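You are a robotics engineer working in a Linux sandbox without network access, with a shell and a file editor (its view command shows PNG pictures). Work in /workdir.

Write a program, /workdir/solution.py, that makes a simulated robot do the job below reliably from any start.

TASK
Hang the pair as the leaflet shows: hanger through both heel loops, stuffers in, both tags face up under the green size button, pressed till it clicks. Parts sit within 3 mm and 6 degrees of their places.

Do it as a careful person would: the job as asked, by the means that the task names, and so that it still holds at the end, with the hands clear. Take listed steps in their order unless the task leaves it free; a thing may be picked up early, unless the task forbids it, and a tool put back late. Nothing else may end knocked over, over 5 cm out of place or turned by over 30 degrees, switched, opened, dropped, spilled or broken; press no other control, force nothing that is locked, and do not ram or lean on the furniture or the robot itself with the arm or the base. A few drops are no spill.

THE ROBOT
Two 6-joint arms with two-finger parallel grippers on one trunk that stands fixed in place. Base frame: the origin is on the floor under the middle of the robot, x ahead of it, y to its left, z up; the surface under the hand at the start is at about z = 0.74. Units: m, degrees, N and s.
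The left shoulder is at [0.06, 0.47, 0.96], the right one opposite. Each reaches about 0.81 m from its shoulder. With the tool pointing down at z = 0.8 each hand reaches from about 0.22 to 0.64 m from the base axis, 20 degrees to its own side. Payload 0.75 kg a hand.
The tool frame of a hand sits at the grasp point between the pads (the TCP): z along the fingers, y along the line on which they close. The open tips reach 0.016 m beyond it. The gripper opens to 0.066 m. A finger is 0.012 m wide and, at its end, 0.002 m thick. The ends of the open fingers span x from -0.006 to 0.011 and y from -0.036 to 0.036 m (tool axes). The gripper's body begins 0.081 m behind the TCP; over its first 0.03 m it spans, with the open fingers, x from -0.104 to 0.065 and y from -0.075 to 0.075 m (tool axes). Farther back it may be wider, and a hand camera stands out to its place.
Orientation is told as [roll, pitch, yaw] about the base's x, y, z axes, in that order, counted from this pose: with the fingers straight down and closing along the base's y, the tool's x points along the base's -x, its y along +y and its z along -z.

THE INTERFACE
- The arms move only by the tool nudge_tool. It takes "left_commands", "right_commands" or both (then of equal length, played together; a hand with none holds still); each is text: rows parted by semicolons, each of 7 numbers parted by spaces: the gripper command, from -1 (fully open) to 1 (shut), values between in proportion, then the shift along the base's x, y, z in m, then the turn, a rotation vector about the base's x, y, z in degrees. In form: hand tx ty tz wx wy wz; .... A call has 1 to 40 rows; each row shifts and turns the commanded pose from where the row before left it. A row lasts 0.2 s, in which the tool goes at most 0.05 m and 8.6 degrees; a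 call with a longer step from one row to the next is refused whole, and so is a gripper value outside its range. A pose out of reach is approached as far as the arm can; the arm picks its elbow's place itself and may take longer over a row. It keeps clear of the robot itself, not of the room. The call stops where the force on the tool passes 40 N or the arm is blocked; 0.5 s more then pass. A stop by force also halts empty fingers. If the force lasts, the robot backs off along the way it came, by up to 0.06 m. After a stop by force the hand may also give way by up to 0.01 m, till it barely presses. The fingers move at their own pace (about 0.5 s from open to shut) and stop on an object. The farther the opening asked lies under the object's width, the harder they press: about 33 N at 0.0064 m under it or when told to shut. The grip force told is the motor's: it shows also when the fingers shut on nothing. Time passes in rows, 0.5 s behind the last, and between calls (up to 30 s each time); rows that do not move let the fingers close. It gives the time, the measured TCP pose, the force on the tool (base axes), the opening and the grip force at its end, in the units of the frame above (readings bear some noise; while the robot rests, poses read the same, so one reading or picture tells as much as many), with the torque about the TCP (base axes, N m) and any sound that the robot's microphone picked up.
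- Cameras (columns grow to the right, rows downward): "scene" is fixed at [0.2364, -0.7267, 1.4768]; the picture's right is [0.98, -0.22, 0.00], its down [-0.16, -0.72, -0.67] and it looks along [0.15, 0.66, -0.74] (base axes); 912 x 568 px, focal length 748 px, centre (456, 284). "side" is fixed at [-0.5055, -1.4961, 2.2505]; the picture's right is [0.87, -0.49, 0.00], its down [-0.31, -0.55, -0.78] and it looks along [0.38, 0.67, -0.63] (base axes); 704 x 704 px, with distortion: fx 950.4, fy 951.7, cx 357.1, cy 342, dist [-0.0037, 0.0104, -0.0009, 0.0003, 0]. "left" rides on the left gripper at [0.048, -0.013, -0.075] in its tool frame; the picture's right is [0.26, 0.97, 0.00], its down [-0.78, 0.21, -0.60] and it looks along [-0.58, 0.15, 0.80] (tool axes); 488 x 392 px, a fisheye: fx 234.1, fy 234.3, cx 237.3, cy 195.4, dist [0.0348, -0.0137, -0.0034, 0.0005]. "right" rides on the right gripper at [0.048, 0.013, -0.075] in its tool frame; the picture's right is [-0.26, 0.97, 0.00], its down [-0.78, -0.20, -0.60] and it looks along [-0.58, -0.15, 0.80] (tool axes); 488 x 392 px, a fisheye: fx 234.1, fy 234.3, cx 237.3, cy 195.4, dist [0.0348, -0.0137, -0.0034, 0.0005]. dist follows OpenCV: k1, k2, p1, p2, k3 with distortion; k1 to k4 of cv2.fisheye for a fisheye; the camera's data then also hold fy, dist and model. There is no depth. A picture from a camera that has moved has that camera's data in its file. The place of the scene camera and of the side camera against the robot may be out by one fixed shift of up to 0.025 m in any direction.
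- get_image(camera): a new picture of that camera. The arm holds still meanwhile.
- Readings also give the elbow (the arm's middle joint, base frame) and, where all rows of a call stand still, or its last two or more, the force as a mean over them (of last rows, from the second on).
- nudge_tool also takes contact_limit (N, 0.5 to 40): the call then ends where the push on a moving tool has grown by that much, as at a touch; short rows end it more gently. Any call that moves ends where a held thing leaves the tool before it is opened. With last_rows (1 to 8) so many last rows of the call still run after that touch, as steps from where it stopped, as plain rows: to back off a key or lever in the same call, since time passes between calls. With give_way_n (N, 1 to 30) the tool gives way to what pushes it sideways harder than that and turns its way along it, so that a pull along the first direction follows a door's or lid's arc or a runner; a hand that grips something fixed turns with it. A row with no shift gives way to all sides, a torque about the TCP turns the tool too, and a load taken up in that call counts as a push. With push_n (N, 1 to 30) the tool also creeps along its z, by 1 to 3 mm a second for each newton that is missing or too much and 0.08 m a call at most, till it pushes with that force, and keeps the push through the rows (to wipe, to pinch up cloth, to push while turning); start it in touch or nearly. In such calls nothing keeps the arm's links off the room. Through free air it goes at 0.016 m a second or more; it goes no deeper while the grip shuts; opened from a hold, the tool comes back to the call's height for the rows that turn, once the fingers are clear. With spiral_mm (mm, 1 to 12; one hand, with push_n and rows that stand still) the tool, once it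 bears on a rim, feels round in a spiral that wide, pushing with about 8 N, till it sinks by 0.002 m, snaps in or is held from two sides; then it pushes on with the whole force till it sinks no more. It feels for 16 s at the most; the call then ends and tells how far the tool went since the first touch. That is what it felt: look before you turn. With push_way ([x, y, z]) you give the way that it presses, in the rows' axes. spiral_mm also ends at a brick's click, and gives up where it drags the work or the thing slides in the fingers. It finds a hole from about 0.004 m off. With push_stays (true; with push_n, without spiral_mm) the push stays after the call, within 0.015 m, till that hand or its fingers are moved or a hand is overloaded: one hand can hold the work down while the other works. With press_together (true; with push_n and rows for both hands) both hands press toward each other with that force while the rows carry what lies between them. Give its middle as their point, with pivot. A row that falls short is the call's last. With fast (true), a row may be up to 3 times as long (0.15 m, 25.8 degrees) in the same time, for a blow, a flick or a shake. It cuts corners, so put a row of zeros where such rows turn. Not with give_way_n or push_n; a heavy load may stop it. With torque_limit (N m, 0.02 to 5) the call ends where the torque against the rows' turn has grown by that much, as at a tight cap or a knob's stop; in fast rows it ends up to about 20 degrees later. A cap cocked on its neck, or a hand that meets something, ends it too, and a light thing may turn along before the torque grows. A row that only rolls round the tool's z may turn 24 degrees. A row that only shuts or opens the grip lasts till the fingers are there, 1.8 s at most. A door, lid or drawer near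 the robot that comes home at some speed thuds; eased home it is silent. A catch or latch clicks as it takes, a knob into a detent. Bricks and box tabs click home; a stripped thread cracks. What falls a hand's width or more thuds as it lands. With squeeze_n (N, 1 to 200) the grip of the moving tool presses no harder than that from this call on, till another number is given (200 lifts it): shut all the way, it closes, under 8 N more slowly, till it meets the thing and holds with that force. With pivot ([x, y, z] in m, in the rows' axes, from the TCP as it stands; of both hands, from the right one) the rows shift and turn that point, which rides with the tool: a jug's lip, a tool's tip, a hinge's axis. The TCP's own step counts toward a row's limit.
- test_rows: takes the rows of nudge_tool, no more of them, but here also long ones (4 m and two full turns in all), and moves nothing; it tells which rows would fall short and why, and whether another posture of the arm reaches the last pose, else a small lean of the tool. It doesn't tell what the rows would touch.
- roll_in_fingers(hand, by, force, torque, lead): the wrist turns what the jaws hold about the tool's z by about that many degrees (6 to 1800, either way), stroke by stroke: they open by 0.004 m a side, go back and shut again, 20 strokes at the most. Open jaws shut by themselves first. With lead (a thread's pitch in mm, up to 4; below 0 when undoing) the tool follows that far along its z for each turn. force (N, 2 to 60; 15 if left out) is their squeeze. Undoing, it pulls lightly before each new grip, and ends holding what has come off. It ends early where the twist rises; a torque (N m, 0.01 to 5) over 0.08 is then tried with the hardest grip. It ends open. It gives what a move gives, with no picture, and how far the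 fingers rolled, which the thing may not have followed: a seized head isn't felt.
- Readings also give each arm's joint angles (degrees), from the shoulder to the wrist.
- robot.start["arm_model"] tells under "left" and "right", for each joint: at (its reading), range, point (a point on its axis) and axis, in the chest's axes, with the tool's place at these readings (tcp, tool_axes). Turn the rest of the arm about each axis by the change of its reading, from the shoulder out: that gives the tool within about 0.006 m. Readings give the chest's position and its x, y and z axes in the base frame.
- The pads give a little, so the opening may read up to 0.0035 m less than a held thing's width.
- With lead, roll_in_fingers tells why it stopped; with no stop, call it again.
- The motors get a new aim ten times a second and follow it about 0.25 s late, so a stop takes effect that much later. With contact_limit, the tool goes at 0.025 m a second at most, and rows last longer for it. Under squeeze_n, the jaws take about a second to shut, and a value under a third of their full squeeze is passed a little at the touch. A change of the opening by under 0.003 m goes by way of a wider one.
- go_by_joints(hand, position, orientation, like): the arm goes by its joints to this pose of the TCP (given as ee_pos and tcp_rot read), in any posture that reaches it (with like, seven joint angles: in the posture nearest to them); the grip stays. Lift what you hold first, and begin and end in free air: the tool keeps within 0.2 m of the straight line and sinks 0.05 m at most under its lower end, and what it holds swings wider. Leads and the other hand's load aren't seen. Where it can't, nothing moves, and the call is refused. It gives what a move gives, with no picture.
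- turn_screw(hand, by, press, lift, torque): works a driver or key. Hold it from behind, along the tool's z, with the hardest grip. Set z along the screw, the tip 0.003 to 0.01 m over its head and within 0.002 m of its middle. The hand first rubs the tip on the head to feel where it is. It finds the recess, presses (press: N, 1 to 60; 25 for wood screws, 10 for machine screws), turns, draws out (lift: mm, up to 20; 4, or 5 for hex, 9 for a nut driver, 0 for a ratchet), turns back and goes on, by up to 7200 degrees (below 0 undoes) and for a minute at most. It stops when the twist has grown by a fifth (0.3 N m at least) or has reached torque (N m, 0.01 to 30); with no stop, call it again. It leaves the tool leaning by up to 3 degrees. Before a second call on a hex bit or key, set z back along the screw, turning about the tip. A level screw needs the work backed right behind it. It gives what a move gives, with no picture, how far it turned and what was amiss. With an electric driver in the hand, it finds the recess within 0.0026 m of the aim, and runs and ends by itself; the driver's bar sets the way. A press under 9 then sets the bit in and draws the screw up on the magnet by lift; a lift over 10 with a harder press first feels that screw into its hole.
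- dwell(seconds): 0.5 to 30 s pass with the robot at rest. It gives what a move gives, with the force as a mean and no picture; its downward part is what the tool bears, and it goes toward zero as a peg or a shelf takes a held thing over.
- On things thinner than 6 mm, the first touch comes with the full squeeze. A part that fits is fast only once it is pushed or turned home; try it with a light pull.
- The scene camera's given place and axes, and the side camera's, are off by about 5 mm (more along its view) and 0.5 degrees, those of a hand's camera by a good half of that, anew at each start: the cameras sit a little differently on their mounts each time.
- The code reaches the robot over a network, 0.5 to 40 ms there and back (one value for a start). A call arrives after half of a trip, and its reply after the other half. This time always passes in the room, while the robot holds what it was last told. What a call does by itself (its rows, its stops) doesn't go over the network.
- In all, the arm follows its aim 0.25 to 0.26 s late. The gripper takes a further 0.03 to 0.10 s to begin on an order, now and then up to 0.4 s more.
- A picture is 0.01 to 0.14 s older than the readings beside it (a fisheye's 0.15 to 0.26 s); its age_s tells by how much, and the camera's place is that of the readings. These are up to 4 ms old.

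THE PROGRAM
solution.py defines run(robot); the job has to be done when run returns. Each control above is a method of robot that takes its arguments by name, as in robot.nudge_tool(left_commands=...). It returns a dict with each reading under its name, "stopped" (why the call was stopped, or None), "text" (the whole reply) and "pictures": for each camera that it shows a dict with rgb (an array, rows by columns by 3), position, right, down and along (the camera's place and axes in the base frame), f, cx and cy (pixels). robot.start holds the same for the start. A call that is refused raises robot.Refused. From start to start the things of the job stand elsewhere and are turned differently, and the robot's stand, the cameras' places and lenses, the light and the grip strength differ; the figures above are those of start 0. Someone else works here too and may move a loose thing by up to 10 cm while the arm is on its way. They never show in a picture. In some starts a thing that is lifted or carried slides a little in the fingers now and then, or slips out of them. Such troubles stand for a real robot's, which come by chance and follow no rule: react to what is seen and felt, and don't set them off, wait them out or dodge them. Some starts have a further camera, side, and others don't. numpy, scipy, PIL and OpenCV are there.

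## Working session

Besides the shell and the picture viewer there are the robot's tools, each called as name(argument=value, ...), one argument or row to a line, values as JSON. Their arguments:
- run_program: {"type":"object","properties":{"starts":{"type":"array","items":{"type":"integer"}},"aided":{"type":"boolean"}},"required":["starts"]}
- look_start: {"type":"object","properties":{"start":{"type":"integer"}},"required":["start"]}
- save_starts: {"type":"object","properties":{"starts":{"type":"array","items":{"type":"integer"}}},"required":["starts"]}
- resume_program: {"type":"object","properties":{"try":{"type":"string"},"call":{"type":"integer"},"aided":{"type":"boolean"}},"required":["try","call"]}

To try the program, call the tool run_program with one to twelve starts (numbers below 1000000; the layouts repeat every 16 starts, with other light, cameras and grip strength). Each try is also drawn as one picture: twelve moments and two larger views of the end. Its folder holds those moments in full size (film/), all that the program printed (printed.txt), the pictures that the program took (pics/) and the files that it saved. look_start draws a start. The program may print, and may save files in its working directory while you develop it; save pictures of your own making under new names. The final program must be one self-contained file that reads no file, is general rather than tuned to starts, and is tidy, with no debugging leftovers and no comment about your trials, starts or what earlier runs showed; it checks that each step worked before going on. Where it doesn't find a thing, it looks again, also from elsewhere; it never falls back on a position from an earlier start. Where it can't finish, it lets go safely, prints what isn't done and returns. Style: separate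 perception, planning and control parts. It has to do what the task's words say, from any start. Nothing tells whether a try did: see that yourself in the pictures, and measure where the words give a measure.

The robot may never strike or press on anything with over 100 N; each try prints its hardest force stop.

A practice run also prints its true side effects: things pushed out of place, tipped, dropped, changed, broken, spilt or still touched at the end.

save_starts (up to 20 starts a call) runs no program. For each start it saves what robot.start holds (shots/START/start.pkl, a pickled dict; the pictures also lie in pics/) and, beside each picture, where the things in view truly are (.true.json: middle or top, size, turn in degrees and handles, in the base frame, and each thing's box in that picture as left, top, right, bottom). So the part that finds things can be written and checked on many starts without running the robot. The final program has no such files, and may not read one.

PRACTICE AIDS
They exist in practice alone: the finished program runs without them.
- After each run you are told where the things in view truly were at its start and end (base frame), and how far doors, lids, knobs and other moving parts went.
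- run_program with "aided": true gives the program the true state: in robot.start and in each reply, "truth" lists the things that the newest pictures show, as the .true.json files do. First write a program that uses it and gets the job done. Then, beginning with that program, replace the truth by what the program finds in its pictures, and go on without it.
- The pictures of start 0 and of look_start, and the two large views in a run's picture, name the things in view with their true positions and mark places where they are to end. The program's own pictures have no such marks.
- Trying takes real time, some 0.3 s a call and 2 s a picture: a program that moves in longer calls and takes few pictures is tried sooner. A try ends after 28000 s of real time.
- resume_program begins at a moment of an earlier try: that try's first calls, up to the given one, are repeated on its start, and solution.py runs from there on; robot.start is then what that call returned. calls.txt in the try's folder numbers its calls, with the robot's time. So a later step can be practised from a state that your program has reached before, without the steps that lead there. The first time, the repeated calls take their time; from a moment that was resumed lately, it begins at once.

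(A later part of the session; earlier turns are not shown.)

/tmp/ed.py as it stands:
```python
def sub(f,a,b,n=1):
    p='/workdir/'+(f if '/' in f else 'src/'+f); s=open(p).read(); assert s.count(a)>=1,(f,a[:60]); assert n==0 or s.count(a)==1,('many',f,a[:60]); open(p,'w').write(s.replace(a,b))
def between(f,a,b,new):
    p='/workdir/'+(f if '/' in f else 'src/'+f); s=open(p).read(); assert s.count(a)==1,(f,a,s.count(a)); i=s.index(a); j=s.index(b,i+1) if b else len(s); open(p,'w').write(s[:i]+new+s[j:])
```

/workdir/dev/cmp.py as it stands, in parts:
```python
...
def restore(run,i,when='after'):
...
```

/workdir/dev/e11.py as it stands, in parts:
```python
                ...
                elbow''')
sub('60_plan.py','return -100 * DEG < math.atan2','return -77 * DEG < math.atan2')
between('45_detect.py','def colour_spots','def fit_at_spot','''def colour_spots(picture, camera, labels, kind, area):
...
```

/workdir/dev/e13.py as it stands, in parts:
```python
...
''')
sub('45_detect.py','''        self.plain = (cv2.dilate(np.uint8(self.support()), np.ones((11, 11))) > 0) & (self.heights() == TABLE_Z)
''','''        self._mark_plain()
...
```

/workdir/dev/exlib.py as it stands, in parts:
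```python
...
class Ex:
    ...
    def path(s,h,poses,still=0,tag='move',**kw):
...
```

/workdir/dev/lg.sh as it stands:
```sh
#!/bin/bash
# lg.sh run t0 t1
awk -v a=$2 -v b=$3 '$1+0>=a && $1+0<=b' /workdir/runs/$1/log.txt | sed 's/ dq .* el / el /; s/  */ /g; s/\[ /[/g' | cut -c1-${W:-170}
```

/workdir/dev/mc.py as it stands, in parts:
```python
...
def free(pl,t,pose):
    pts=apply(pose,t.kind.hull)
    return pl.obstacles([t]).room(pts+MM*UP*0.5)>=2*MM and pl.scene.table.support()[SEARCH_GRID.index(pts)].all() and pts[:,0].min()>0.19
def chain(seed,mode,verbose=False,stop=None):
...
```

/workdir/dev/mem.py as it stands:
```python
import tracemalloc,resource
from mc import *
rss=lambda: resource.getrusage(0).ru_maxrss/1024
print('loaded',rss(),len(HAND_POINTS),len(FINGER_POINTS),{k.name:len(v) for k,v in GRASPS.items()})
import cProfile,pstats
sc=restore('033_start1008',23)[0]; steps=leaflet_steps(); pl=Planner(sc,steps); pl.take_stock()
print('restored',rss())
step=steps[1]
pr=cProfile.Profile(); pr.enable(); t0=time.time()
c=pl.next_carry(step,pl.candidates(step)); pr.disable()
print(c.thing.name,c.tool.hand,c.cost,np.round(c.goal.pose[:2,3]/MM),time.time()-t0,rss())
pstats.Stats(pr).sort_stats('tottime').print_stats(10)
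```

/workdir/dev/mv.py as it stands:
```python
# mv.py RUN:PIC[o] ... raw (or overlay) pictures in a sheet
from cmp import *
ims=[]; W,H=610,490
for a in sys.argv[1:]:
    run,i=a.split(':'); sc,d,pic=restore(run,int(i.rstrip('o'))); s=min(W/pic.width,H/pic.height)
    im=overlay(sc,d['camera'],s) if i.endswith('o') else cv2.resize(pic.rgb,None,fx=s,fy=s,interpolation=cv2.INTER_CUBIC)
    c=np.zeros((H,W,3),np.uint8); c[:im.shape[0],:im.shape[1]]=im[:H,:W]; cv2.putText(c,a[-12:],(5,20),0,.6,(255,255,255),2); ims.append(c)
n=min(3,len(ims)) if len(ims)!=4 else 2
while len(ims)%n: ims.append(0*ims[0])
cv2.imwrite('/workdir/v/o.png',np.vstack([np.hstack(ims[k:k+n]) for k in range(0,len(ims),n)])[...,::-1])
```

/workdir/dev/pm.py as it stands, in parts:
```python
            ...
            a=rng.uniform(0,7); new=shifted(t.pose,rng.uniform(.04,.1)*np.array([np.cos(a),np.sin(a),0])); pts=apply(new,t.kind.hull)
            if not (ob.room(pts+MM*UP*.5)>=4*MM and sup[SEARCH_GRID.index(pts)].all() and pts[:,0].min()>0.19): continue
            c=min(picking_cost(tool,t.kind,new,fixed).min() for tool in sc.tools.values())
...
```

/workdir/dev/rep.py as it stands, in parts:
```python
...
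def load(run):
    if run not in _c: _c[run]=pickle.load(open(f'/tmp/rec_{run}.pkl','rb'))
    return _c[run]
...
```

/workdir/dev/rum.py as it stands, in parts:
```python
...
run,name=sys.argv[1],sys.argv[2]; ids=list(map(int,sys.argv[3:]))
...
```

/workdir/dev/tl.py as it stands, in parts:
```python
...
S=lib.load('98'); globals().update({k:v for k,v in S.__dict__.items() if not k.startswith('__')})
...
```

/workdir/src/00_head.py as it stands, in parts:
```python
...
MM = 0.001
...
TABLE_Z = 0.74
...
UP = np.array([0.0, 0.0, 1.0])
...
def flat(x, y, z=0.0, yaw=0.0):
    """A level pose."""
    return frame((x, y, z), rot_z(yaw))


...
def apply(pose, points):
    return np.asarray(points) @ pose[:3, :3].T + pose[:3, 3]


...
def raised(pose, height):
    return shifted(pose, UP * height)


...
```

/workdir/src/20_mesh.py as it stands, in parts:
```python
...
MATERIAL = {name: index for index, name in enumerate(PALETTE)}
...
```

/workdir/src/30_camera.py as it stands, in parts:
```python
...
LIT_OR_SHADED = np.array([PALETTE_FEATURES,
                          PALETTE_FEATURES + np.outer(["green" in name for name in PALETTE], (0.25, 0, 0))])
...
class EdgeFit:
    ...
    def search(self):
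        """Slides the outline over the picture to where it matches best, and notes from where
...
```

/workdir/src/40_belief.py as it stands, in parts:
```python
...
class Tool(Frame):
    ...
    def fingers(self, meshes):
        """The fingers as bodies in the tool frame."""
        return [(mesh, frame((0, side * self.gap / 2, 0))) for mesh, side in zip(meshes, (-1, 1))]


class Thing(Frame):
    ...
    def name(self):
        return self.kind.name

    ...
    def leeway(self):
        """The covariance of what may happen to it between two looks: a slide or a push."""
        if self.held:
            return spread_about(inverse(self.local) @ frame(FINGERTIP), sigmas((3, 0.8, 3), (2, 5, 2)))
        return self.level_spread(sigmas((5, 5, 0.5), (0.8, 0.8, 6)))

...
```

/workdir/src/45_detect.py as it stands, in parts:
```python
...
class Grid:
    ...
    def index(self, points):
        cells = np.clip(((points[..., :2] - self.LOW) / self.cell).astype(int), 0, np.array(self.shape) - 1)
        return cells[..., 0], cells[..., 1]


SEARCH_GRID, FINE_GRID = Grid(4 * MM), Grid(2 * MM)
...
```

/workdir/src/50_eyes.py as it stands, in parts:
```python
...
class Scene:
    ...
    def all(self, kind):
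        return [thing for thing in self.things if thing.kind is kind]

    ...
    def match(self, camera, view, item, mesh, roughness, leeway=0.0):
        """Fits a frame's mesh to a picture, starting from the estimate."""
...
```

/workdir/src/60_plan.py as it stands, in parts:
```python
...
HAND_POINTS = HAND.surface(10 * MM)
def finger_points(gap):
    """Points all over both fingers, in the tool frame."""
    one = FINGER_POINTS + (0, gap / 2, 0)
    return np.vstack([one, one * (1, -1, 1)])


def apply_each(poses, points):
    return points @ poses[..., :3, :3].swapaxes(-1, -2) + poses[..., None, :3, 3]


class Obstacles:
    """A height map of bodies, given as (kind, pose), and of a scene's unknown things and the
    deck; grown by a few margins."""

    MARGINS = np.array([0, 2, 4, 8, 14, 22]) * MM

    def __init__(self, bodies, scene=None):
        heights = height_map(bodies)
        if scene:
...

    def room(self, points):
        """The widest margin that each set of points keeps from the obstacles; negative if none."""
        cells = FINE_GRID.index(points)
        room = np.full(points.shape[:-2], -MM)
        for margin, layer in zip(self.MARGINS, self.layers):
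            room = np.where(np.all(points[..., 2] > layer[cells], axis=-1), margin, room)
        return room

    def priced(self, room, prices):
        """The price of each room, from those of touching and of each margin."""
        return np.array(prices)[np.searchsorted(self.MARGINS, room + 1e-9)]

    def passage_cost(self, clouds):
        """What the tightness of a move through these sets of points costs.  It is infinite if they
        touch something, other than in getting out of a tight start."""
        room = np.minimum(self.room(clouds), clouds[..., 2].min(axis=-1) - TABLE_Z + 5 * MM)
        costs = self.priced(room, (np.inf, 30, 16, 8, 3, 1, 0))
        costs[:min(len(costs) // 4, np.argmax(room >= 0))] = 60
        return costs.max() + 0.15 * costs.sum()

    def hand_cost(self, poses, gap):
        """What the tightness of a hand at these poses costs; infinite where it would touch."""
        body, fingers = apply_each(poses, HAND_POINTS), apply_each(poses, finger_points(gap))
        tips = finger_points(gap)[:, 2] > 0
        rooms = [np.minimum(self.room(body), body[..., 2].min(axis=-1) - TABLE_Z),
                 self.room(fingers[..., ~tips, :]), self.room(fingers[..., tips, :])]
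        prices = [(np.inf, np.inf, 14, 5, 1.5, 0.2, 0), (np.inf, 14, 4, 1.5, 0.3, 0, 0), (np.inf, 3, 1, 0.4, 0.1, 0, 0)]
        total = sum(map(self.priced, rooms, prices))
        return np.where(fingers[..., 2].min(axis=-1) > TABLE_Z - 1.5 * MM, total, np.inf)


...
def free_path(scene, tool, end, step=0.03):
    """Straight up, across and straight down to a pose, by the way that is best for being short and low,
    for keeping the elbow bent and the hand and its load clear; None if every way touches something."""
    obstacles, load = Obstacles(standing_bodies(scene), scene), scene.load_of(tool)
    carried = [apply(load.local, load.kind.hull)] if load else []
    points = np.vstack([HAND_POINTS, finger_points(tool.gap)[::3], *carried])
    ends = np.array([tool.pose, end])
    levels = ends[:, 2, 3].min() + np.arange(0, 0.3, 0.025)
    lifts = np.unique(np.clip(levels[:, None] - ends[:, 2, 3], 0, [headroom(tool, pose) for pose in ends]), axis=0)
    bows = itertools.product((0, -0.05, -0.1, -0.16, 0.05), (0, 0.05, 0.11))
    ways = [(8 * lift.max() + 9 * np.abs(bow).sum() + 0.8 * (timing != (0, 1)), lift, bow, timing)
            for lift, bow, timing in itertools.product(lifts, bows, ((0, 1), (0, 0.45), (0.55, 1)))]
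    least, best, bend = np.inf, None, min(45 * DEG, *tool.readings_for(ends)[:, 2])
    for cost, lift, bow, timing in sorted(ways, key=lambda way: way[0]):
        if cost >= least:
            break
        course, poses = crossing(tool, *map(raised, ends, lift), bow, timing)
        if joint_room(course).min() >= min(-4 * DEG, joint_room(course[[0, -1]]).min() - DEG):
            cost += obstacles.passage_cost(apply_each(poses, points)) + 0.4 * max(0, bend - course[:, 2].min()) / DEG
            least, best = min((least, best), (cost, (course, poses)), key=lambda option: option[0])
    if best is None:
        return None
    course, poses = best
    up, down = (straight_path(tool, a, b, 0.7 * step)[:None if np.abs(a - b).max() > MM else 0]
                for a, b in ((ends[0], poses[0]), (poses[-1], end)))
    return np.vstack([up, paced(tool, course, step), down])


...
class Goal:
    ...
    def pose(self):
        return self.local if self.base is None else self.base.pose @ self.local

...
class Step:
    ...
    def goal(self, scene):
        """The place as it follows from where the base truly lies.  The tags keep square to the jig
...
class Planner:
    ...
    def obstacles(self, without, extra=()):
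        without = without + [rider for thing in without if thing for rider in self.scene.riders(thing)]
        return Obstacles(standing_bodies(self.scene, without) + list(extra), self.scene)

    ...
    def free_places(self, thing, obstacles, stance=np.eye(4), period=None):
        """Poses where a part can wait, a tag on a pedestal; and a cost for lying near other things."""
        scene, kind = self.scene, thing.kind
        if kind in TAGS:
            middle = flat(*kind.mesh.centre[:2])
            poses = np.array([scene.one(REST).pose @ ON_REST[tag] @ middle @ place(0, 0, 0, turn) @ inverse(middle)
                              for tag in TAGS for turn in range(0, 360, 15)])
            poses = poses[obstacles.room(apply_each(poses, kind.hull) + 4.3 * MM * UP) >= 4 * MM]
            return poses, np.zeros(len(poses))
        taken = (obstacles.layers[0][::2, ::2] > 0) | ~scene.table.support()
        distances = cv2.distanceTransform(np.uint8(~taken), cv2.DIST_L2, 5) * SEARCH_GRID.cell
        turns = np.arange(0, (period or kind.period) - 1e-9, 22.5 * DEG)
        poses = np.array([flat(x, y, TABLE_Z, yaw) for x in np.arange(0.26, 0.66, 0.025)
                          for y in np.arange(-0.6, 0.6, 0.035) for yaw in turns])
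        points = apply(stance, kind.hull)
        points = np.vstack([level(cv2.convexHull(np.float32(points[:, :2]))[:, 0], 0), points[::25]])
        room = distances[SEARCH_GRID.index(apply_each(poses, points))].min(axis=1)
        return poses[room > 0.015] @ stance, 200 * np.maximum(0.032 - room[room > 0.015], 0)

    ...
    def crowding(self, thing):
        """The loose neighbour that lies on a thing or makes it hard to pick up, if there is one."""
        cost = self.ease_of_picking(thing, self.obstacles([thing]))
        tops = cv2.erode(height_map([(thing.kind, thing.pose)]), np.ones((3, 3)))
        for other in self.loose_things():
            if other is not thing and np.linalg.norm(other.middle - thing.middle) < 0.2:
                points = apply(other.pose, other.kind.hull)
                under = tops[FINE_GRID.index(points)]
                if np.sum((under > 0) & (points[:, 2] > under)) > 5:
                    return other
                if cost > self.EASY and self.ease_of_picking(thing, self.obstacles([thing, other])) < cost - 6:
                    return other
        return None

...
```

```bash
cd /workdir/dev && grep -n "apply_each\|\.room(" ../src/*.py *.py | cut -c1-170 && python - <<'E'
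from ed import *
between('60_plan.py','def apply_each(poses, points):','class Obstacles:','')
between('60_plan.py','    def room(self, points):','    def priced','''    def room(self, poses, points):
        """For a body's points at each of these poses: the widest margin that they keep from the obstacles,
        negative if none, and their height over the table.  It goes by portions, to spare memory."""
        rows, columns = np.float32(poses.reshape(-1, 4, 4)[:, :3]), np.float32(np.c_[points, np.ones(len(points))].T)
        rooms, heights = [], []
        for portion in np.array_split(rows, 1 + len(rows) * len(points) // 30000):
            clouds = (portion @ columns).swapaxes(1, 2)
            (x, y), z = FINE_GRID.index(clouds), clouds[..., 2]
            cells = x * FINE_GRID.shape[1] + y
            rooms.append(sum(np.all(z > layer.take(cells), axis=1) for layer in self.layers))
            heights.append(z.min(axis=1, initial=np.inf) - TABLE_Z)
        return (np.r_[-MM, self.MARGINS][np.concatenate(rooms)].reshape(poses.shape[:-2]),
                np.concatenate(heights).reshape(poses.shape[:-2]))

''')
sub('60_plan.py','''    def passage_cost(self, clouds):
        """What the tightness of a move through these sets of points costs.  It is infinite if they
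        touch something, other than in getting out of a tight start."""
        room = np.minimum(self.room(clouds), clouds[..., 2].min(axis=-1) - TABLE_Z + 5 * MM)
''','''    def passage_cost(self, poses, points):
        """What the tightness of a move of a body's points through these poses costs.  It is infinite if
        they touch something, other than in getting out of a tight start."""
        room, height = self.room(poses, points)
        room = np.minimum(room, height + 5 * MM)
''')
sub('60_plan.py','''        body, fingers = apply_each(poses, HAND_POINTS), apply_each(poses, finger_points(gap))
        tips = finger_points(gap)[:, 2] > 0
        rooms = [np.minimum(self.room(body), body[..., 2].min(axis=-1) - TABLE_Z),
                 self.room(fingers[..., ~tips, :]), self.room(fingers[..., tips, :])]
''','''        fingers = finger_points(gap)
        body, shanks, tips = (self.room(poses, points) for points in
                              (HAND_POINTS, fingers[fingers[:, 2] <= 0], fingers[fingers[:, 2] > 0]))
''')
sub('60_plan.py','''        total = sum(map(self.priced, rooms, prices))
        return np.where(fingers[..., 2].min(axis=-1) > TABLE_Z - 1.5 * MM, total, np.inf)''','''        total = sum(map(self.priced, (np.minimum(*body), shanks[0], tips[0]), prices))
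        return np.where(np.minimum(shanks[1], tips[1]) > -1.5 * MM, total, np.inf)''')
sub('60_plan.py','obstacles.passage_cost(apply_each(poses, points))','obstacles.passage_cost(poses, points)')
sub('60_plan.py','obstacles.room(apply_each(poses, kind.hull) + 4.3 * MM * UP) >= 4 * MM','obstacles.room(poses, kind.hull + 4.3 * MM * UP)[0] >= 4 * MM')
sub('60_plan.py','''        room = distances[SEARCH_GRID.index(apply_each(poses, points))].min(axis=1)''','''        room = np.array([distances[SEARCH_GRID.index(apply(pose, points))].min() for pose in poses])''')
sub('60_plan.py','''            points = apply(other.pose, other.kind.hull)
            if zone.room(points[points[:, 2] > goal.pose[2, 3] - 0.01]) < margin:''','''            is_high = apply(other.pose, other.kind.hull)[:, 2] > goal.pose[2, 3] - 0.01
            if zone.room(other.pose, other.kind.hull[is_high])[0] < margin:''')
sub('45_detect.py','''        cells = np.clip(((points[..., :2] - self.LOW) / self.cell).astype(int), 0, np.array(self.shape) - 1)
        return cells[..., 0], cells[..., 1]''','''        return tuple(((points[..., axis] - low) / self.cell).clip(0, size - 1).astype(int)
                     for axis, (low, size) in enumerate(zip(self.LOW.tolist(), self.shape)))''')
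sub('dev/mc.py','pl.obstacles([t]).room(pts+MM*UP*0.5)>=2*MM','pl.obstacles([t]).room(raised(pose,MM*.5),t.kind.hull)[0]>=2*MM')
sub('dev/pm.py','ob.room(pts+MM*UP*.5)>=4*MM','ob.room(raised(new,MM*.5),t.kind.hull)[0]>=4*MM')
E
python mem.py | cut -c1-150 | grep -v "^$"
```

```text
../src/60_plan.py:15:def apply_each(poses, points):
../src/60_plan.py:52:        room = np.minimum(self.room(clouds), clouds[..., 2].min(axis=-1) - TABLE_Z + 5 * MM)
../src/60_plan.py:59:        body, fingers = apply_each(poses, HAND_POINTS), apply_each(poses, finger_points(gap))
../src/60_plan.py:61:        rooms = [np.minimum(self.room(body), body[..., 2].min(axis=-1) - TABLE_Z),
../src/60_plan.py:62:                 self.room(fingers[..., ~tips, :]), self.room(fingers[..., tips, :])]
../src/60_plan.py:137:            cost += obstacles.passage_cost(apply_each(poses, points)) + 0.4 * max(0, bend - course[:, 2].min()) / DEG
../src/60_plan.py:488:            poses = poses[obstacles.room(apply_each(poses, kind.hull) + 4.3 * MM * UP) >= 4 * MM]
../src/60_plan.py:497:        room = distances[SEARCH_GRID.index(apply_each(poses, points))].min(axis=1)
../src/60_plan.py:604:            if zone.room(points[points[:, 2] > goal.pose[2, 3] - 0.01]) < margin:
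c1.py:9:print(ob.room(body),ob.room(F[~tips]),ob.room(F[tips]))
c2.py:9:    r=Obstacles(standing_bodies(sc),sc).room(apply_each(P,pts))
c5b.py:19:            res.append((min(tree.query(f)[0].min(),tree.query(B)[0].min(),B[:,2].min()-TABLE_Z)/MM,h,p,roll,q[2]/DEG,q[4]/DEG,ob.room(f)/MM,ob.room(B)/MM,(f[:,2
c5c.py:18:            res.append((min(tree.query(f,distance_upper_bound=.02)[0].min(),tree.query(B,distance_upper_bound=.02)[0].min(),B[:,2].min()-TABLE_Z)/MM,h,p,roll,q[
e7.py:6:sub('60_plan.py','''            cost += obstacles.passage_cost(apply_each(poses, points))
e7.py:7:''','''            cost += obstacles.passage_cost(apply_each(poses, points)) + 0.4 * max(0, bend - course[:, 2].min()) / DEG
mc.py:11:    return pl.obstacles([t]).room(pts+MM*UP*0.5)>=2*MM and pl.scene.table.support()[SEARCH_GRID.index(pts)].all() and pts[:,0].min()>0.19
p1.py:49:            cost += obstacles.passage_cost(apply_each(poses, points))
p1.py:67:        room = np.minimum(self.room(clouds), clouds[..., 2].min(axis=-1) - TABLE_Z + 5 * MM)
p3.py:14:            poses = poses[obstacles.room(apply_each(poses, kind.hull) + 4.3 * MM * UP) >= 4 * MM]
p3.py:21:        room = distances[SEARCH_GRID.index(apply_each(poses, np.vstack([level(outline, 0), kind.hull[::25]])))].min(axis=1)
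pm.py:13:            if not (ob.room(pts+MM*UP*.5)>=4*MM and sup[SEARCH_GRID.index(pts)].all() and pts[:,0].min()>0.19): continue
t7.py:9:        r=Obstacles(P.zones(steps)).room(apply(sc.one(b).pose,b.hull))
loaded 124.28125 994 1236 {'hanger': 432, 'stuffer': 296, 'green button': 984, 'left shoe': 1595, 'right shoe': 1595, 'kraft tag': 504, 'barcode tag':
restored 124.28125
left shoe right 2.8051590596656446 [355.  -9.] 1.6183032989501953 159.48046875
         79909 function calls (79878 primitive calls) in 1.617 seconds
   Ordered by: internal time
   List reduced from 179 to 10 due to restriction <10>
   ncalls  tottime  percall  cumtime  percall filename:lineno(function)
     6318    0.309    0.000    0.309    0.000 {method 'take' of 'numpy.ndarray' objects}
       50    0.247    0.005    1.187    0.024 /workdir/src/60_plan.py:33(room)
     7371    0.198    0.000    0.608    0.000 /workdir/src/60_plan.py:42(<genexpr>)
       48    0.150    0.003    0.150    0.003 {dilate}
     3411    0.097    0.000    0.256    0.000 /workdir/src/45_detect.py:18(<genexpr>)
     7522    0.071    0.000    0.071    0.000 {method 'reduce' of 'numpy.ufunc' objects}
        8    0.067    0.008    0.356    0.045 /workdir/src/60_plan.py:21(__init__)
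     2274    0.055    0.000    0.055    0.000 {method 'astype' of 'numpy.ndarray' objects}
     1070    0.033    0.000    0.642    0.001 {built-in method builtins.sum}
```

```bash
cd /workdir/dev && grep -n "END" debug.py; cat > /tmp/t2.py <<'E'
import sys,resource; sys.path.insert(0,'/workdir/dev')
from mc import *
for s in (0,2,5,7,15):
    t0=time.process_time(); r=chain(s,'push'); print(s,r[:4],'%.0fs'%(time.process_time()-t0),resource.getrusage(0).ru_maxrss/1024,flush=True)
E
python /tmp/t2.py & (/usr/bin/env time -v python det.py 100 101 2>&1 | grep -v "^\s" ; python - <<'E'
import subprocess,resource
subprocess.run('python det.py 102 | tail -2; python rum.py 032_start53 right_shoe 26 27 28 | cut -c1-120',shell=True); print(resource.getrusage(resource.RUSAGE_CHILDREN).ru_maxrss/1024)
E
); wait
```

```text
108:        r = old(s, cam, t); _log('  ENDS', t.name, r); return r
119:        _log('END cpu %.0f pics %d calls %d' % (_tm.process_time(), _ST['pic'], _ST['call']))
env: ‘time’: No such file or directory
102 6 14s [0.74 0.62 1.87] L[-23.  24.] []
0 ('ok', 10, np.float64(6.462625196709278), 'push right shoe k=4 to [ 394. -166.] -23') 14s 222.73828125
2 ('ok', 11, np.float64(16.561722434357023), 'push left shoe k=1 to [ 701. -329.] -166') 14s 222.73828125
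last [ 414. -247.  806.]
   cand [ 407. -273.  782.] yaw 121 tilt 0 ev [ 2.3 -2.  -2.4]  t 3.0
   cand [ 465. -214.  782.] yaw 41 tilt 0 ev [-2.3  1.7 -2.5]  t 4.4
   cand [ 414. -248.  805.] yaw 150 tilt 24 ev [4.8 5.3 3.9]  t 11.6
True [ 414. -247.  806.] yaw 150 tilt 24 11.7s
[(array([ 516., -292.,  782.]), 176.0), (array([ 413., -246.,  806.]), 151.0)]
241.0078125
5 ('ok', 11, np.float64(21.383392874983684), 'push stuffer k=7 to [ 505. -235.] 3') 14s 222.73828125
7 ('ok', 9, np.float64(9.988578320704605), 'push stuffer k=4 to [410. -61.] 113') 10s 225.2421875
15 ('ok', 11, np.float64(16.009761134431653), 'push stuffer k=5 to [ 490. -260.] 154') 11s 225.2421875
```

```bash
cd /workdir && for r in runs/033_*; do echo "== $r $(grep -c CARRY $r/log.txt) carries"; grep -E "SETBACK|EXC|BRINGFAIL|UNLOAD|REFIND|TEXT|GOREF|GOSTOP|END" $r/log.txt | cut -c1-170; grep discover $r/log.txt | awk '$1>1' | cut -c1-130; done; cat dev/fin.py | head -40
```

```text
== runs/033_start1001 11 carries
 324.2   BRINGFAIL the right hand does not get to its place
 409.3   REFIND False
 665.4    TEXT None ['heard: snap']
 685.2 END cpu 120 pics 136 calls 413
== runs/033_start1002 8 carries
 441.0    TEXT None ['heard: snap']
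 455.8 END cpu 110 pics 96 calls 259
== runs/033_start1003 3 carries
== runs/033_start1004 11 carries
 519.9    TEXT None ['heard: snap']
 534.9 END cpu 86 pics 127 calls 342
== runs/033_start1005 11 carries
  87.1 SETBACK left shoe : the left shoe has moved
 541.9    TEXT None ['heard: snap']
 558.9 END cpu 102 pics 128 calls 355
  87.1   discover left shoe ['scene', 'side', 'right'] True [ 561. -249.  740.] 117 tilt 0
== runs/033_start1006 10 carries
 471.9    TEXT None ['heard: snap']
 487.7 END cpu 87 pics 115 calls 302
== runs/033_start1007 11 carries
  48.2   REFIND False
 240.7   REFIND False
 249.7   REFIND False
 261.8   REFIND False
 274.9   REFIND False
 288.5   REFIND False
 300.7   REFIND False
 311.8   REFIND False
 324.6   REFIND False
 653.1    TEXT None ['heard: snap']
 668.5 END cpu 167 pics 134 calls 409
== runs/033_start1008 2 carries
  20.7   discover red button ['scene', 'side'] True [465. 276. 740.] -0 tilt 0
== runs/033_start1009 9 carries
 313.9    TEXT stopped in row 6 (left hand): the held thing left the tool; the commanded pose is now the measured one []
 314.6   BRINGFAIL the left arm was stopped: stopped in row 6 (left hand): the held thing left the tool; the commanded pose is now the measured one
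 315.5 SETBACK barcode tag : the barcode tag has slipped
 315.5 UNLOAD barcode tag
 409.9    TEXT None ['heard: snap']
 425.4 END cpu 66 pics 106 calls 273
 321.5   discover barcode tag ['left', 'scene', 'side'] True [408. 130. 762.] 10 tilt 0
== runs/033_start1010 15 carries
 109.0    TEXT stopped in row 6 (right hand): the held thing left the tool; the commanded pose is now the measured one []
 109.7   BRINGFAIL the right arm was stopped: stopped in row 6 (right hand): the held thing left the tool; the commanded pose is now the measured one
 110.6 SETBACK left shoe : the left shoe has slipped
 110.6 UNLOAD left shoe
 189.5   REFIND True
 200.5    TEXT stopped in row 28 (right hand): the held thing left the tool; the commanded pose is now the measured one []
 201.2   BRINGFAIL the right arm was stopped: stopped in row 28 (right hand): the held thing left the tool; the commanded pose is now the measured one
 202.2 SETBACK left shoe : the left shoe has slipped
 202.2 UNLOAD left shoe
 234.3 SETBACK left shoe : the left shoe has moved
 331.4    TEXT stopped in row 6 (right hand): the held thing left the tool; the commanded pose is now the measured one []
 332.1   BRINGFAIL the right arm was stopped: stopped in row 6 (right hand): the held thing left the tool; the commanded pose is now the measured one
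 333.0 SETBACK right shoe : the right shoe has slipped
 333.0 UNLOAD right shoe
 643.5    TEXT stopped in row 5 (left hand): the force on the tool passed its limit at 40 N (the readings are from after the stop); the commanded pose is now the measured
 644.2   BRINGFAIL the left arm was stopped: stopped in row 5 (left hand): the force on the tool passed its limit at 40 N (the readings are from after the stop); the comm
 820.1    TEXT None ['heard: snap']
 844.3 END cpu 204 pics 185 calls 536
 115.8   discover left shoe ['right', 'scene', 'side'] True [ 760. -410.  740.] -165 tilt 0
 207.3   discover left shoe ['right', 'scene', 'side'] True [ 533. -391.  740.] -90 tilt 0
 234.3   discover left shoe ['scene', 'side', 'right'] True [ 479. -325.  740.] -90 tilt 0
 338.1   discover right shoe ['right', 'scene', 'side'] True [ 512. -324.  740.] 47 tilt 0
== runs/033_start1011 10 carries
 444.3    TEXT None ['heard: snap']
 469.8 END cpu 100 pics 124 calls 309
== runs/033_start1012 11 carries
 505.3    TEXT None ['heard: snap']
 516.7 END cpu 120 pics 130 calls 327
# true end state of runs, against the hanger's nominal place
import sys,pickle,glob,math,numpy as np
np.set_printoptions(suppress=True,linewidth=200,precision=1)
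def state(run,upto=None):
    T={}
    for f in sorted(glob.glob(f'/workdir/runs/{run}/st/*.pkl'))[-2:]:
        t=pickle.load(open(f,'rb'))['truth']; t=t['things'] if isinstance(t,dict) else t
        for n in set(x['name'] for x in t): 
            c=[x for x in t if x['name']==n]
            if len(c)>=len(T.get(n,[])): T[n]=c
    return T
for run in sys.argv[1:]:
    T=state(run); h=T['studded hanger'][0]; J=np.round((np.array(h["centre"][:2])*1e3-(6,0))/50)*50+(6+25.7,0)
    def rel(x): return np.array(x['centre'][:2])*1e3-J
    def yaw(x,n=0,p=360): return (x['yaw']+90-n+p/2)%p-p/2
    out=['%s hanger %s %d'%(run,rel(h)+(25.7,0),yaw(h))]
    for s in sorted(T['light blue trainer'],key=lambda x:-x['centre'][1]):
        side=np.sign(rel(s)[1]); u=min(T['pulp stuffer'],key=lambda x:np.linalg.norm(rel(x)-rel(s))); a=math.radians(yaw(s)); d=rel(u)-rel(s)
        d=np.array([[math.cos(a),math.sin(a)],[-math.sin(a),math.cos(a)]])@d
        out.append('shoe %s %d stuffer jig %s in shoe %s yaw %d tilt %d'%(rel(s)-(100.3,43*side),yaw(s),rel(u)-(65.5,43*side),d+(34.8,0),yaw(u,0,180),u['tilt']))
    print('\n    '.join(out))
    print('   ',' '.join('%s %s %d t%d'%(n[:5],rel(T[n][0])-(-28.1,y),yaw(T[n][0],a) if y else 0,T[n][0]['tilt']) for n,y,a in (('kraft tag',19.9,-90),('barcode tag',-19.9,90),('green size button',0,0)) if n in T))
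```

```bash
cd /workdir && W=150 dev/lg.sh 033_start1001 270 350 | grep -v "in hand\| hanger \[" | cut -c1-150 | tail -32; echo; W=150 dev/lg.sh 033_start1007 235 290 | grep "pic\|CARRY"; grep CARRY runs/033_start1007/log.txt | cut -c1-140 | head -6; echo; grep CARRY runs/033_start1010/log.txt | awk '$1>560 && $1<660' | cut -c1-150; W=250 dev/lg.sh 033_start1010 630 660 | grep -v "in hand"
```

```text
 322.1 mv r n1 1.6mm err [2.2 0.4 3.4] [0.3 -0.2 -0.1] el 49 F [-10.3, -15.2, -3.8]
 324.2 mv r n1 2.7mm err [2.6 1. 4.6] [0.5 -0.3 -0.3] el 48 F [-11.6, -15.5, -4.6]
 324.2 pic 57 call 167 right 0.2s *stu:0.61/104/0 lef:0.46/162/1 rig:0.48/182/3 han:0.58/74/0 res:0.24/42/0! jig:0.38/164/1 stu:0.39/84/0 bar:0.65/63/
 324.2 steered [3.51 0.47 5.25] [0.77 0.85 -0.23]
 324.2 BRINGFAIL the right hand does not get to its place
 325.3 shut 12 gap 29.5 9.9
 325.3 pic 58 call 169 right 0.2s *stu:0.61/105/0 lef:0.49/158/1 rig:0.46/186/2 han:0.54/72/0 res:0.11/43/0! jig:0.39/167/1 stu:0.38/84/0 bar:0.63/65/
 326.9 mv r n1 6.5mm err [0.9 -0.8 -0.5] [-0. -0.1 -0. ] el 48 F [3.6, 3.7, -2.3]
 328.2 mv r n1 1.5mm err [0.4 -0.4 0.4] [-0. 0.1 -0.3] el 48 F [-8.1, -12.9, -3.7]
 328.2 pic 59 call 172 right 0.2s *stu:0.60/104/0 lef:0.52/159/0 rig:0.47/197/1 han:0.47/81/0 res:0.05/42/0!! jig:0.38/184/0 stu:0.44/86/0 bar:0.64/33
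 328.2 steered [0.9 0.42 0.44] [-0.66 0.27 -0.63]
 331.2 mv r n8 46.4mm err [1.4 -0.8 -1.4] [-0.2 -0.1 -0.2] el 52 F [6.4, 9.1, -1.0]
 332.6 mv r n1 2.5mm err [0.1 0.7 -0.3] [0.2 -0.1 -0. ] el 52 F [2.1, 2.3, -2.9]
 332.6 pic 60 call 175 right 0.2s *stu:0.47/64/0 lef:0.45/167/2 rig:0.48/181/1 han:0.49/85/0 jig:0.38/115/0 res:0.31/18/0 stu:0.46/111/0
 332.6 steered [-0.46 1.5 -0.01] [-0.35 -0.56 -0.3 ]
 334.1 mv r n1 6.7mm err [-0.3 0.4 1.2] [-0.1 0.1 0.3] el 52 F [-9.3, -12.7, -3.1]
 335.5 mv r n1 1.3mm err [0.4 1.1 0.6] [0.3 -0.3 0.1] el 52 F [11.5, 17.4, -1.4]
 336.8 mv r n1 1.3mm err [0.4 0.1 0.3] [0.2 -0.1 0. ] el 52 F [-3.8, -5.1, -1.2]
 338.2 mv r n1 0.5mm err [0.5 1.2 1.1] [0.3 -0.2 0.2] el 52 F [10.7, 14.6, -1.3]
 338.2 pic 61 call 180 right 0.1s *stu:0.56/63/0 lef:0.43/173/3 rig:0.45/167/1 han:0.47/100/0 jig:0.34/109/1 res:-0.18/10/0! stu:0.43/113/0
 338.2 brought stuffer 4.9 mm 0.0 0.7 deg [0.46 1.43 4.69] el 52
 341.0 mv r n1 5.3mm err [-0. 0.6 -1.1] [-0.1 0.2 -0.2] el 51 F [-1.0, -2.0, -2.8]
 341.0 pic 62 call 183 right 0.1s *stu:0.49/62/1 lef:0.46/166/2 rig:0.48/176/1 han:0.50/96/0 jig:0.39/117/1 res:0.25/16/0! stu:0.43/111/0
 341.0 steered [0.05 0.86 -1.07] [-0.4 0.41 -0.31]
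 342.5 mv r n1 5.5mm err [0.1 1.1 0.4] [0. -0.1 0.2] el 51 F [10.9, 16.2, -2.2]
 343.9 mv r n1 1.1mm err [0.2 0.6 1.8] [-0. -0.2 -0. ] el 51 F [-10.2, -14.9, -2.3]
 345.2 mv r n1 1.5mm err [1.2 0.3 0.6] [0.2 -0.2 -0. ] el 51 F [10.4, 14.4, -2.1]
 346.6 mv r n1 1.3mm err [0.4 -0.4 -0.7] [-0. -0.2 0.1] el 51 F [2.5, 1.5, -2.2]
 346.6 pic 63 call 188 right 0.1s *stu:0.58/58/0 lef:0.42/169/2 rig:0.44/162/1 han:0.48/113/0 jig:0.36/120/2 res:-0.19/9/0! stu:0.45/110/0
 346.6 brought stuffer 3.7 mm 0.0 0.9 deg [0.98 -0.57 3.37] el 51
 348.1 mv r n1 1.1mm err [1.1 0.2 0.9] [0.2 -0.1 -0.1] el 51 F [-1.6, -3.2, -2.1]
 349.4 mv r n1 1.1mm err [0.9 -0.3 2. ] [-0. -0.2 -0. ] el 51 F [-7.2, -11.7, -1.8]

 239.5 pic 42 call 123 right 0.3s *lef:0.23/228/1! han:0.60/123/3 jig:0.44/179/1 res:0.33/53/0
 248.4 pic 43 call 126 right 0.4s *lef:0.23/228/1! han:0.61/114/2 jig:0.44/183/1 res:0.36/54/0
 260.4 pic 44 call 131 right 0.4s *lef:0.22/227/1! han:0.54/123/1 jig:0.40/151/1 res:0.27/56/0!
 273.7 pic 45 call 138 right 0.3s *lef:0.22/227/2! han:0.53/166/1 jig:0.33/170/0 res:0.28/59/0
 287.2 pic 46 call 144 right 0.3s *lef:0.22/226/2! han:0.55/205/1 jig:0.35/187/1 res:0.29/62/0 kra:-0.27/4/0!
  23.0 CARRY green button left aside tip [ 0.  0. 10.] lean 50c roll 0 cost 18.3 from [510. -37. 740.] -1 to [335. -40. 740.] 0 call 9
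  66.7 CARRY hanger left final tip [-28.   0.   9.] lean 35b roll 0 cost 3.6 from [447. 321. 762.] -12 to [478. -53. 810.] 0 call 35
 126.7 CARRY left shoe right aside tip [64.  0. 48.] lean 0b roll 0 cost 14.9 from [ 389. -445.  740.] -19 to [ 410. -355.  740.] -90 call 7
 182.0 CARRY left shoe right final tip [38.  0. 51.] lean 27b roll -10 cost 13.4 from [ 410. -355.  740.] -90 to [496. -11. 740.] -0 call 10
 333.9 CARRY right shoe right final tip [64.  0. 48.] lean 21b roll -5 cost 4.2 from [ 548. -181.  740.] -79 to [495. -96. 740.] -0 call 166
 389.7 CARRY stuffer right final tip [ 0.  0. 52.] lean 31b roll -8 cost 7.0 from [ 439. -229.  740.] 149 to [541. -12. 764.] -179 call 205

 600.9 CARRY kraft tag left final tip [-41.   0.  -4.] lean 40c roll 4 cost 11.1 from [451. 200. 762.] -7 to [ 506. -102.  814.] -90 call 362
 630.5 mv l n1 1.3mm err [-0.1 -0.4 0.2] [-0.1 -0.1 -0.1] el 124 F [4.1, -6.0, -4.5]
 630.5 pic 129 call 374 left 0.1s res:0.80/260/3 bar:0.53/40/1 *kra:0.51/220/1
 630.5 steered [-0.9 0.56 -0.25] [-0.03 -0.15 -0.17]
 632.0 shut 12 gap 39.2 12.3
 632.0 pic 130 call 376 left 0.2s *kra:0.52/198/5 res:0.79/260/2 bar:0.55/44/0 jig:-0.19/9/0!
 634.0 mv l n3 25.0mm err [1.4 0.2 0.7] [-0.1 -0.3 0.1] el 124 F [1.5, -3.1, -3.7]
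 634.0 pic 131 call 378 left 0.2s *kra:0.54/199/1 res:0.75/260/1 jig:0.54/28/1 bar:0.59/223/2 rig:-0.24/5/0!
 641.8 mv l n23 284.9mm err [-0.7 -2.1 3.1] [-0.3 -0.1 -0.2] el 37 F [-0.6, 0.8, -1.7]
 641.8 pic 132 call 381 left 0.2s *kra:0.52/199/1 jig:0.69/260/1 han:0.70/230/1 lef:0.45/260/2 rig:0.44/145/2 stu:0.35/38/0 stu:-0.24/5/0!
 643.5 TEXT stopped in row 5 (left hand): the force on the tool passed its limit at 40 N (the readings are from after the stop); the commanded pose is now the measured one []
 644.2 mv l n4 21.3mm err [-0.5 -2.3 11.7] [-0.2 0.5 -0.4] el 39 F [-17.2, 13.9, -2.5]
 644.2 steered [-0.62 -2.25 11.72] [-0.18 0.47 -0.41]
 644.2 BRINGFAIL the left arm was stopped: stopped in row 5 (left hand): the force on the tool passed its limit at 40 N (the readings are from after the stop); the commanded pose is now the measured one
 645.1 shut 12 gap 39.2 12.0
 645.1 pic 133 call 385 left 0.2s *kra:0.50/200/1 jig:0.65/260/0 han:0.61/147/0 lef:0.46/260/1 rig:0.42/131/1 stu:0.36/42/0 stu:-0.42/1/0!
 646.9 mv l n2 12.2mm err [1. -1. 1.6] [-0.2 -0.2 0. ] el 41 F [8.6, -7.0, -0.6]
 648.3 mv l n1 1.8mm err [0.5 -0.8 1.8] [-0.2 -0.3 -0.2] el 41 F [-17.4, 15.0, -0.5]
 649.6 mv l n1 1.7mm err [0.9 0.4 2.4] [0. -0.1 0.1] el 41 F [1.6, -1.3, -0.3]
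 651.0 mv l n1 2.0mm err [0.2 0.8 -2.5] [0.2 0.1 0.1] el 41 F [11.8, -10.8, -2.8]
 652.3 mv l n1 1.8mm err [-0.5 -0.1 -1.1] [-0.1 -0. 0. ] el 41 F [16.1, -13.3, -0.7]
 653.6 mv l n1 1.0mm err [-0.2 -0.9 0.1] [-0.1 0. 0.1] el 41 F [6.6, -6.2, -1.9]
 653.6 pic 134 call 392 left 0.3s *kra:0.50/200/1 jig:0.67/260/0 han:0.48/77/1 lef:0.45/260/1 rig:0.48/123/1 stu:0.35/34/0 stu:-0.42/1/0!
 653.6 steered [-0.11 -0.93 0.14] [0.41 -0.24 0.27]
 655.9 mv l n4 19.7mm err [-1.4 -0.3 3.8] [0. -0.1 -0.2] el 42 F [-17.7, 16.0, -0.9]
 657.2 mv l n1 2.5mm err [0.1 -0.6 1.4] [-0.2 -0. -0.3] el 42 F [16.4, -13.4, -0.8]
 658.5 mv l n1 3.1mm err [-1.4 -1.3 4.1] [-0.3 -0.1 -0.4] el 42 F [5.3, -6.4, 0.1]
 659.9 mv l n1 3.1mm err [-0.7 0.9 -1.8] [-0.1 0.2 -0. ] el 43 F [23.6, -21.1, -3.8]
 659.9 pic 135 call 397 left 0.2s *kra:0.53/194/3 jig:0.60/260/1 han:0.45/120/3 lef:0.48/260/0 rig:0.33/109/2 stu:0.20/24/0!
 659.9 brought kraft tag 0.4 mm 1.3 0.5 deg [-0.27 0.28 -0.32] el 43
```

```bash
cd /workdir/dev && W=170 ./lg.sh 033_start1007 205 240 | grep "pic\|in hand\|shut"; python mv.py 033_start1007:39o 033_start1007:41o 033_start1007:43o 033_start1007:39 033_start1007:41 033_start1007:43
```

```text
 205.1 pic 36 call 104 right 0.5s rig:0.40/172/1 jig:0.63/46/0 stu:0.56/80/1 stu:0.30/56/0 *lef:0.41/260/0
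 209.8 pic 37 call 107 right 0.3s rig:0.47/75/0 jig:-0.20/8/0! stu:0.48/91/0 stu:0.07/27/0! *lef:0.39/260/0
 213.5 pic 38 call 110 right 0.4s rig:0.47/37/0 stu:0.42/67/0 stu:-0.35/2/0! *lef:0.26/260/0
 215.2 shut 25 gap 54.1 23.0
 215.2 pic 39 call 112 right 0.3s *lef:0.26/242/2 rig:0.35/32/0 stu:0.44/67/1 stu:-0.24/5/0!
 215.2 in hand [-0.13 0.06 0.44] [-0.07 0.45 0.17] gap 54.1
 217.2 pic 40 call 114 right 0.3s *lef:0.25/241/1 rig:0.42/34/0 stu:0.55/78/0 stu:0.01/23/0!
 217.2 in hand [-0.23 -0.1 0.58] [-0.03 0.52 0.31] gap 54.1
 230.8 pic 41 call 117 right 0.3s *lef:0.23/224/1 han:0.68/103/1 jig:0.45/214/1 res:0.40/83/2 rig:-0.17/11/0!
 230.8 in hand [-0.18 -0.21 0.6 ] [-0.1 0.26 0.32] gap 53.9
 239.5 pic 42 call 123 right 0.3s *lef:0.23/228/1! han:0.60/123/3 jig:0.44/179/1 res:0.33/53/0
 239.5 in hand [-0.18 -0.21 0.61] [-0.1 0.26 0.32] gap 53.9
```

View /workdir/v/o.png

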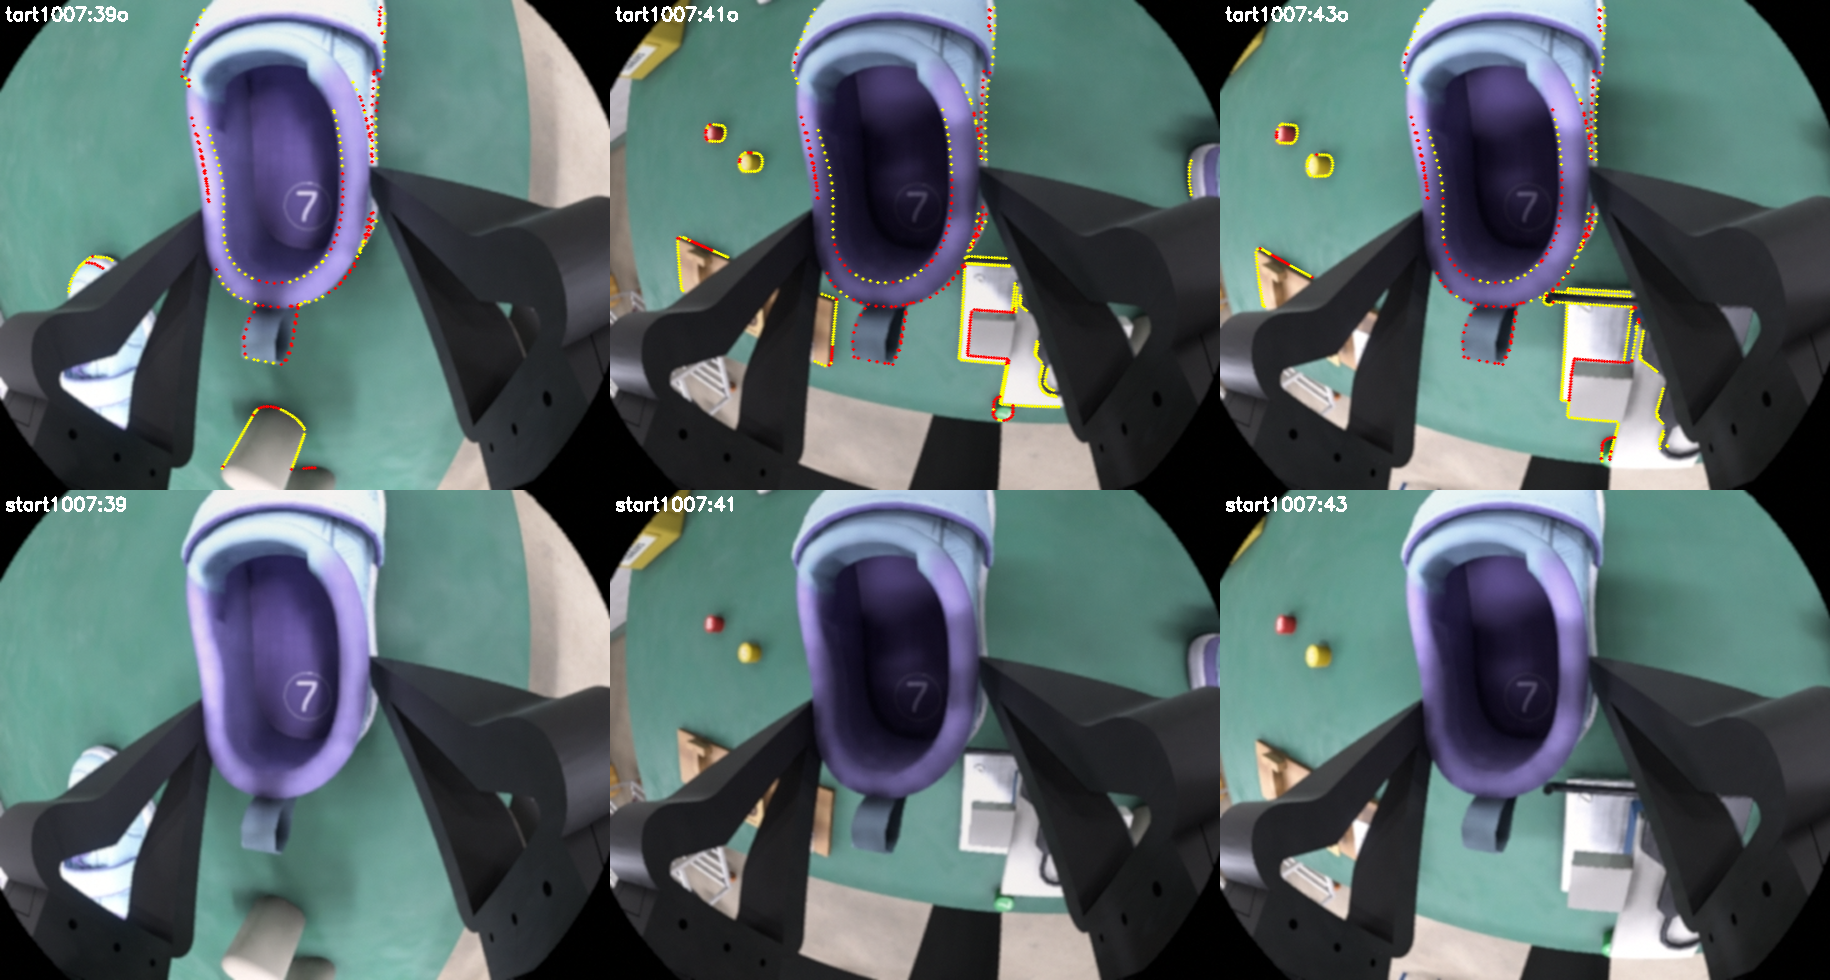

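```bash
cd /workdir/dev && cat > shade.py <<'E'
# score of true and false poses under several shaded variants
from cmp import *
import re,random
part=int(sys.argv[1]); random.seed(1); items=[]
for d in sorted(glob.glob('/workdir/runs/033_*')+glob.glob('/workdir/runs/028_*')):
    for l in open(d+'/log.txt'):
        m=re.search(r'pic (\d+) call \d+ (left|right) .*\*(lef|rig|stu):([-\d.]+)/(\d+)',l)
        if m and int(m[5])>30: items.append((os.path.basename(d),int(m[1]),m[3],float(m[4])))
low=[x for x in items if x[3]<0.36]; print(len(items),len(low))
items=(random.sample(low,min(len(low),50))+random.sample(items,110))[part::2]
base=S.LIT_OR_SHADED.copy()
def variant(d):
    v=base.copy()
    for k,x in d.items(): v[1,MATERIAL[k],0]+=x
    return v
V=[{},{'cloth':-.22,'purple':-.15,'pulp':-.12},{'cloth':-.3,'purple':-.2,'pulp':-.2,'sole':-.15}]
out=[]
for run,i,nm,sc0 in items:
    sc,d,pic=restore(run,i); cam=d['camera']; eye=sc.cameras[cam]
    t=min([t for t in sc.things if t.name[:3]==nm and t.found],key=lambda t:np.linalg.norm(t.middle-sc.tools[cam].pose[:3,3]))
    view=sc.view(cam,[t]); row=[nm,sc0,t.held]; loc=t.local; poses=[]
    spot=np.array([0,0,.072]) if nm!='stu' else np.array([0,0,.015])
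    for v in V:
        S.LIT_OR_SHADED[:]=variant(v); t.local=loc
        s=sc.match(cam,view,t,t.kind.mesh,t.kind.roughness,0.05*t.leeway()); poses.append(apply(s.fit.pose,spot))
        rng=np.random.default_rng(i); a=rng.uniform(0,7); t.local=loc@flat(*(0.045*np.array([np.cos(a),np.sin(a)])),0,rng.normal(0,.2))
        f0=sc.match(cam,view,t,t.kind.mesh,t.kind.roughness); f=sc.match(cam,view,t,t.kind.mesh,t.kind.roughness,t.leeway())
        false=np.linalg.norm(apply(f.fit.pose,spot)-poses[-1])>.008
        row+=[s.fit.merit+s.faintness,np.linalg.norm(poses[-1]-poses[0])/MM,f0.refuted or f0.hidden,(f.fit.merit+f.faintness) if false else -1]
    out.append(row)
pickle.dump(out,open('/tmp/shade%d.pkl'%part,'wb'))
E
python shade.py 0 & python shade.py 1; wait; python - <<'E'
import pickle,numpy as np
np.set_printoptions(suppress=True,precision=2,linewidth=200)
R=pickle.load(open('/tmp/shade0.pkl','rb'))+pickle.load(open('/tmp/shade1.pkl','rb'))
for g in ('shoe','stu'):
    A=np.array([r[3:] for r in R if (r[0]=='stu')==(g=='stu')],float).reshape(-1,3,4); print(g,len(A))
    for k in range(3):
        a=A[:,k]; print(' true',np.percentile(a[:,0],[0,3,10,50]),'shift',np.percentile(a[:,1],[50,90,100]),'refuted %.2f'%a[:,2].mean(),'false',np.percentile(a[a[:,3]>-1,3],[50,90,97,100]))
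E
```

```text
1086 120
1086 120
shoe 101
 true [0.02 0.26 0.32 0.39] shift [0. 0. 0.] refuted 1.00 false [0.04 0.12 0.14 0.25]
 true [0.02 0.34 0.38 0.45] shift [0.16 0.57 6.9 ] refuted 1.00 false [0.05 0.12 0.15 0.25]
 true [0.02 0.36 0.39 0.45] shift [0.19 0.81 2.62] refuted 1.00 false [0.05 0.12 0.17 0.26]
stu 59
 true [0.28 0.3  0.37 0.57] shift [0. 0. 0.] refuted 1.00 false [-0.04 -0.    0.06  0.09]
 true [0.33 0.35 0.4  0.6 ] shift [0.02 0.09 0.31] refuted 1.00 false [-0.04  0.02  0.08  0.11]
 true [0.32 0.36 0.4  0.61] shift [0.02 0.12 0.42] refuted 1.00 false [-0.04  0.01  0.06  0.12]
```

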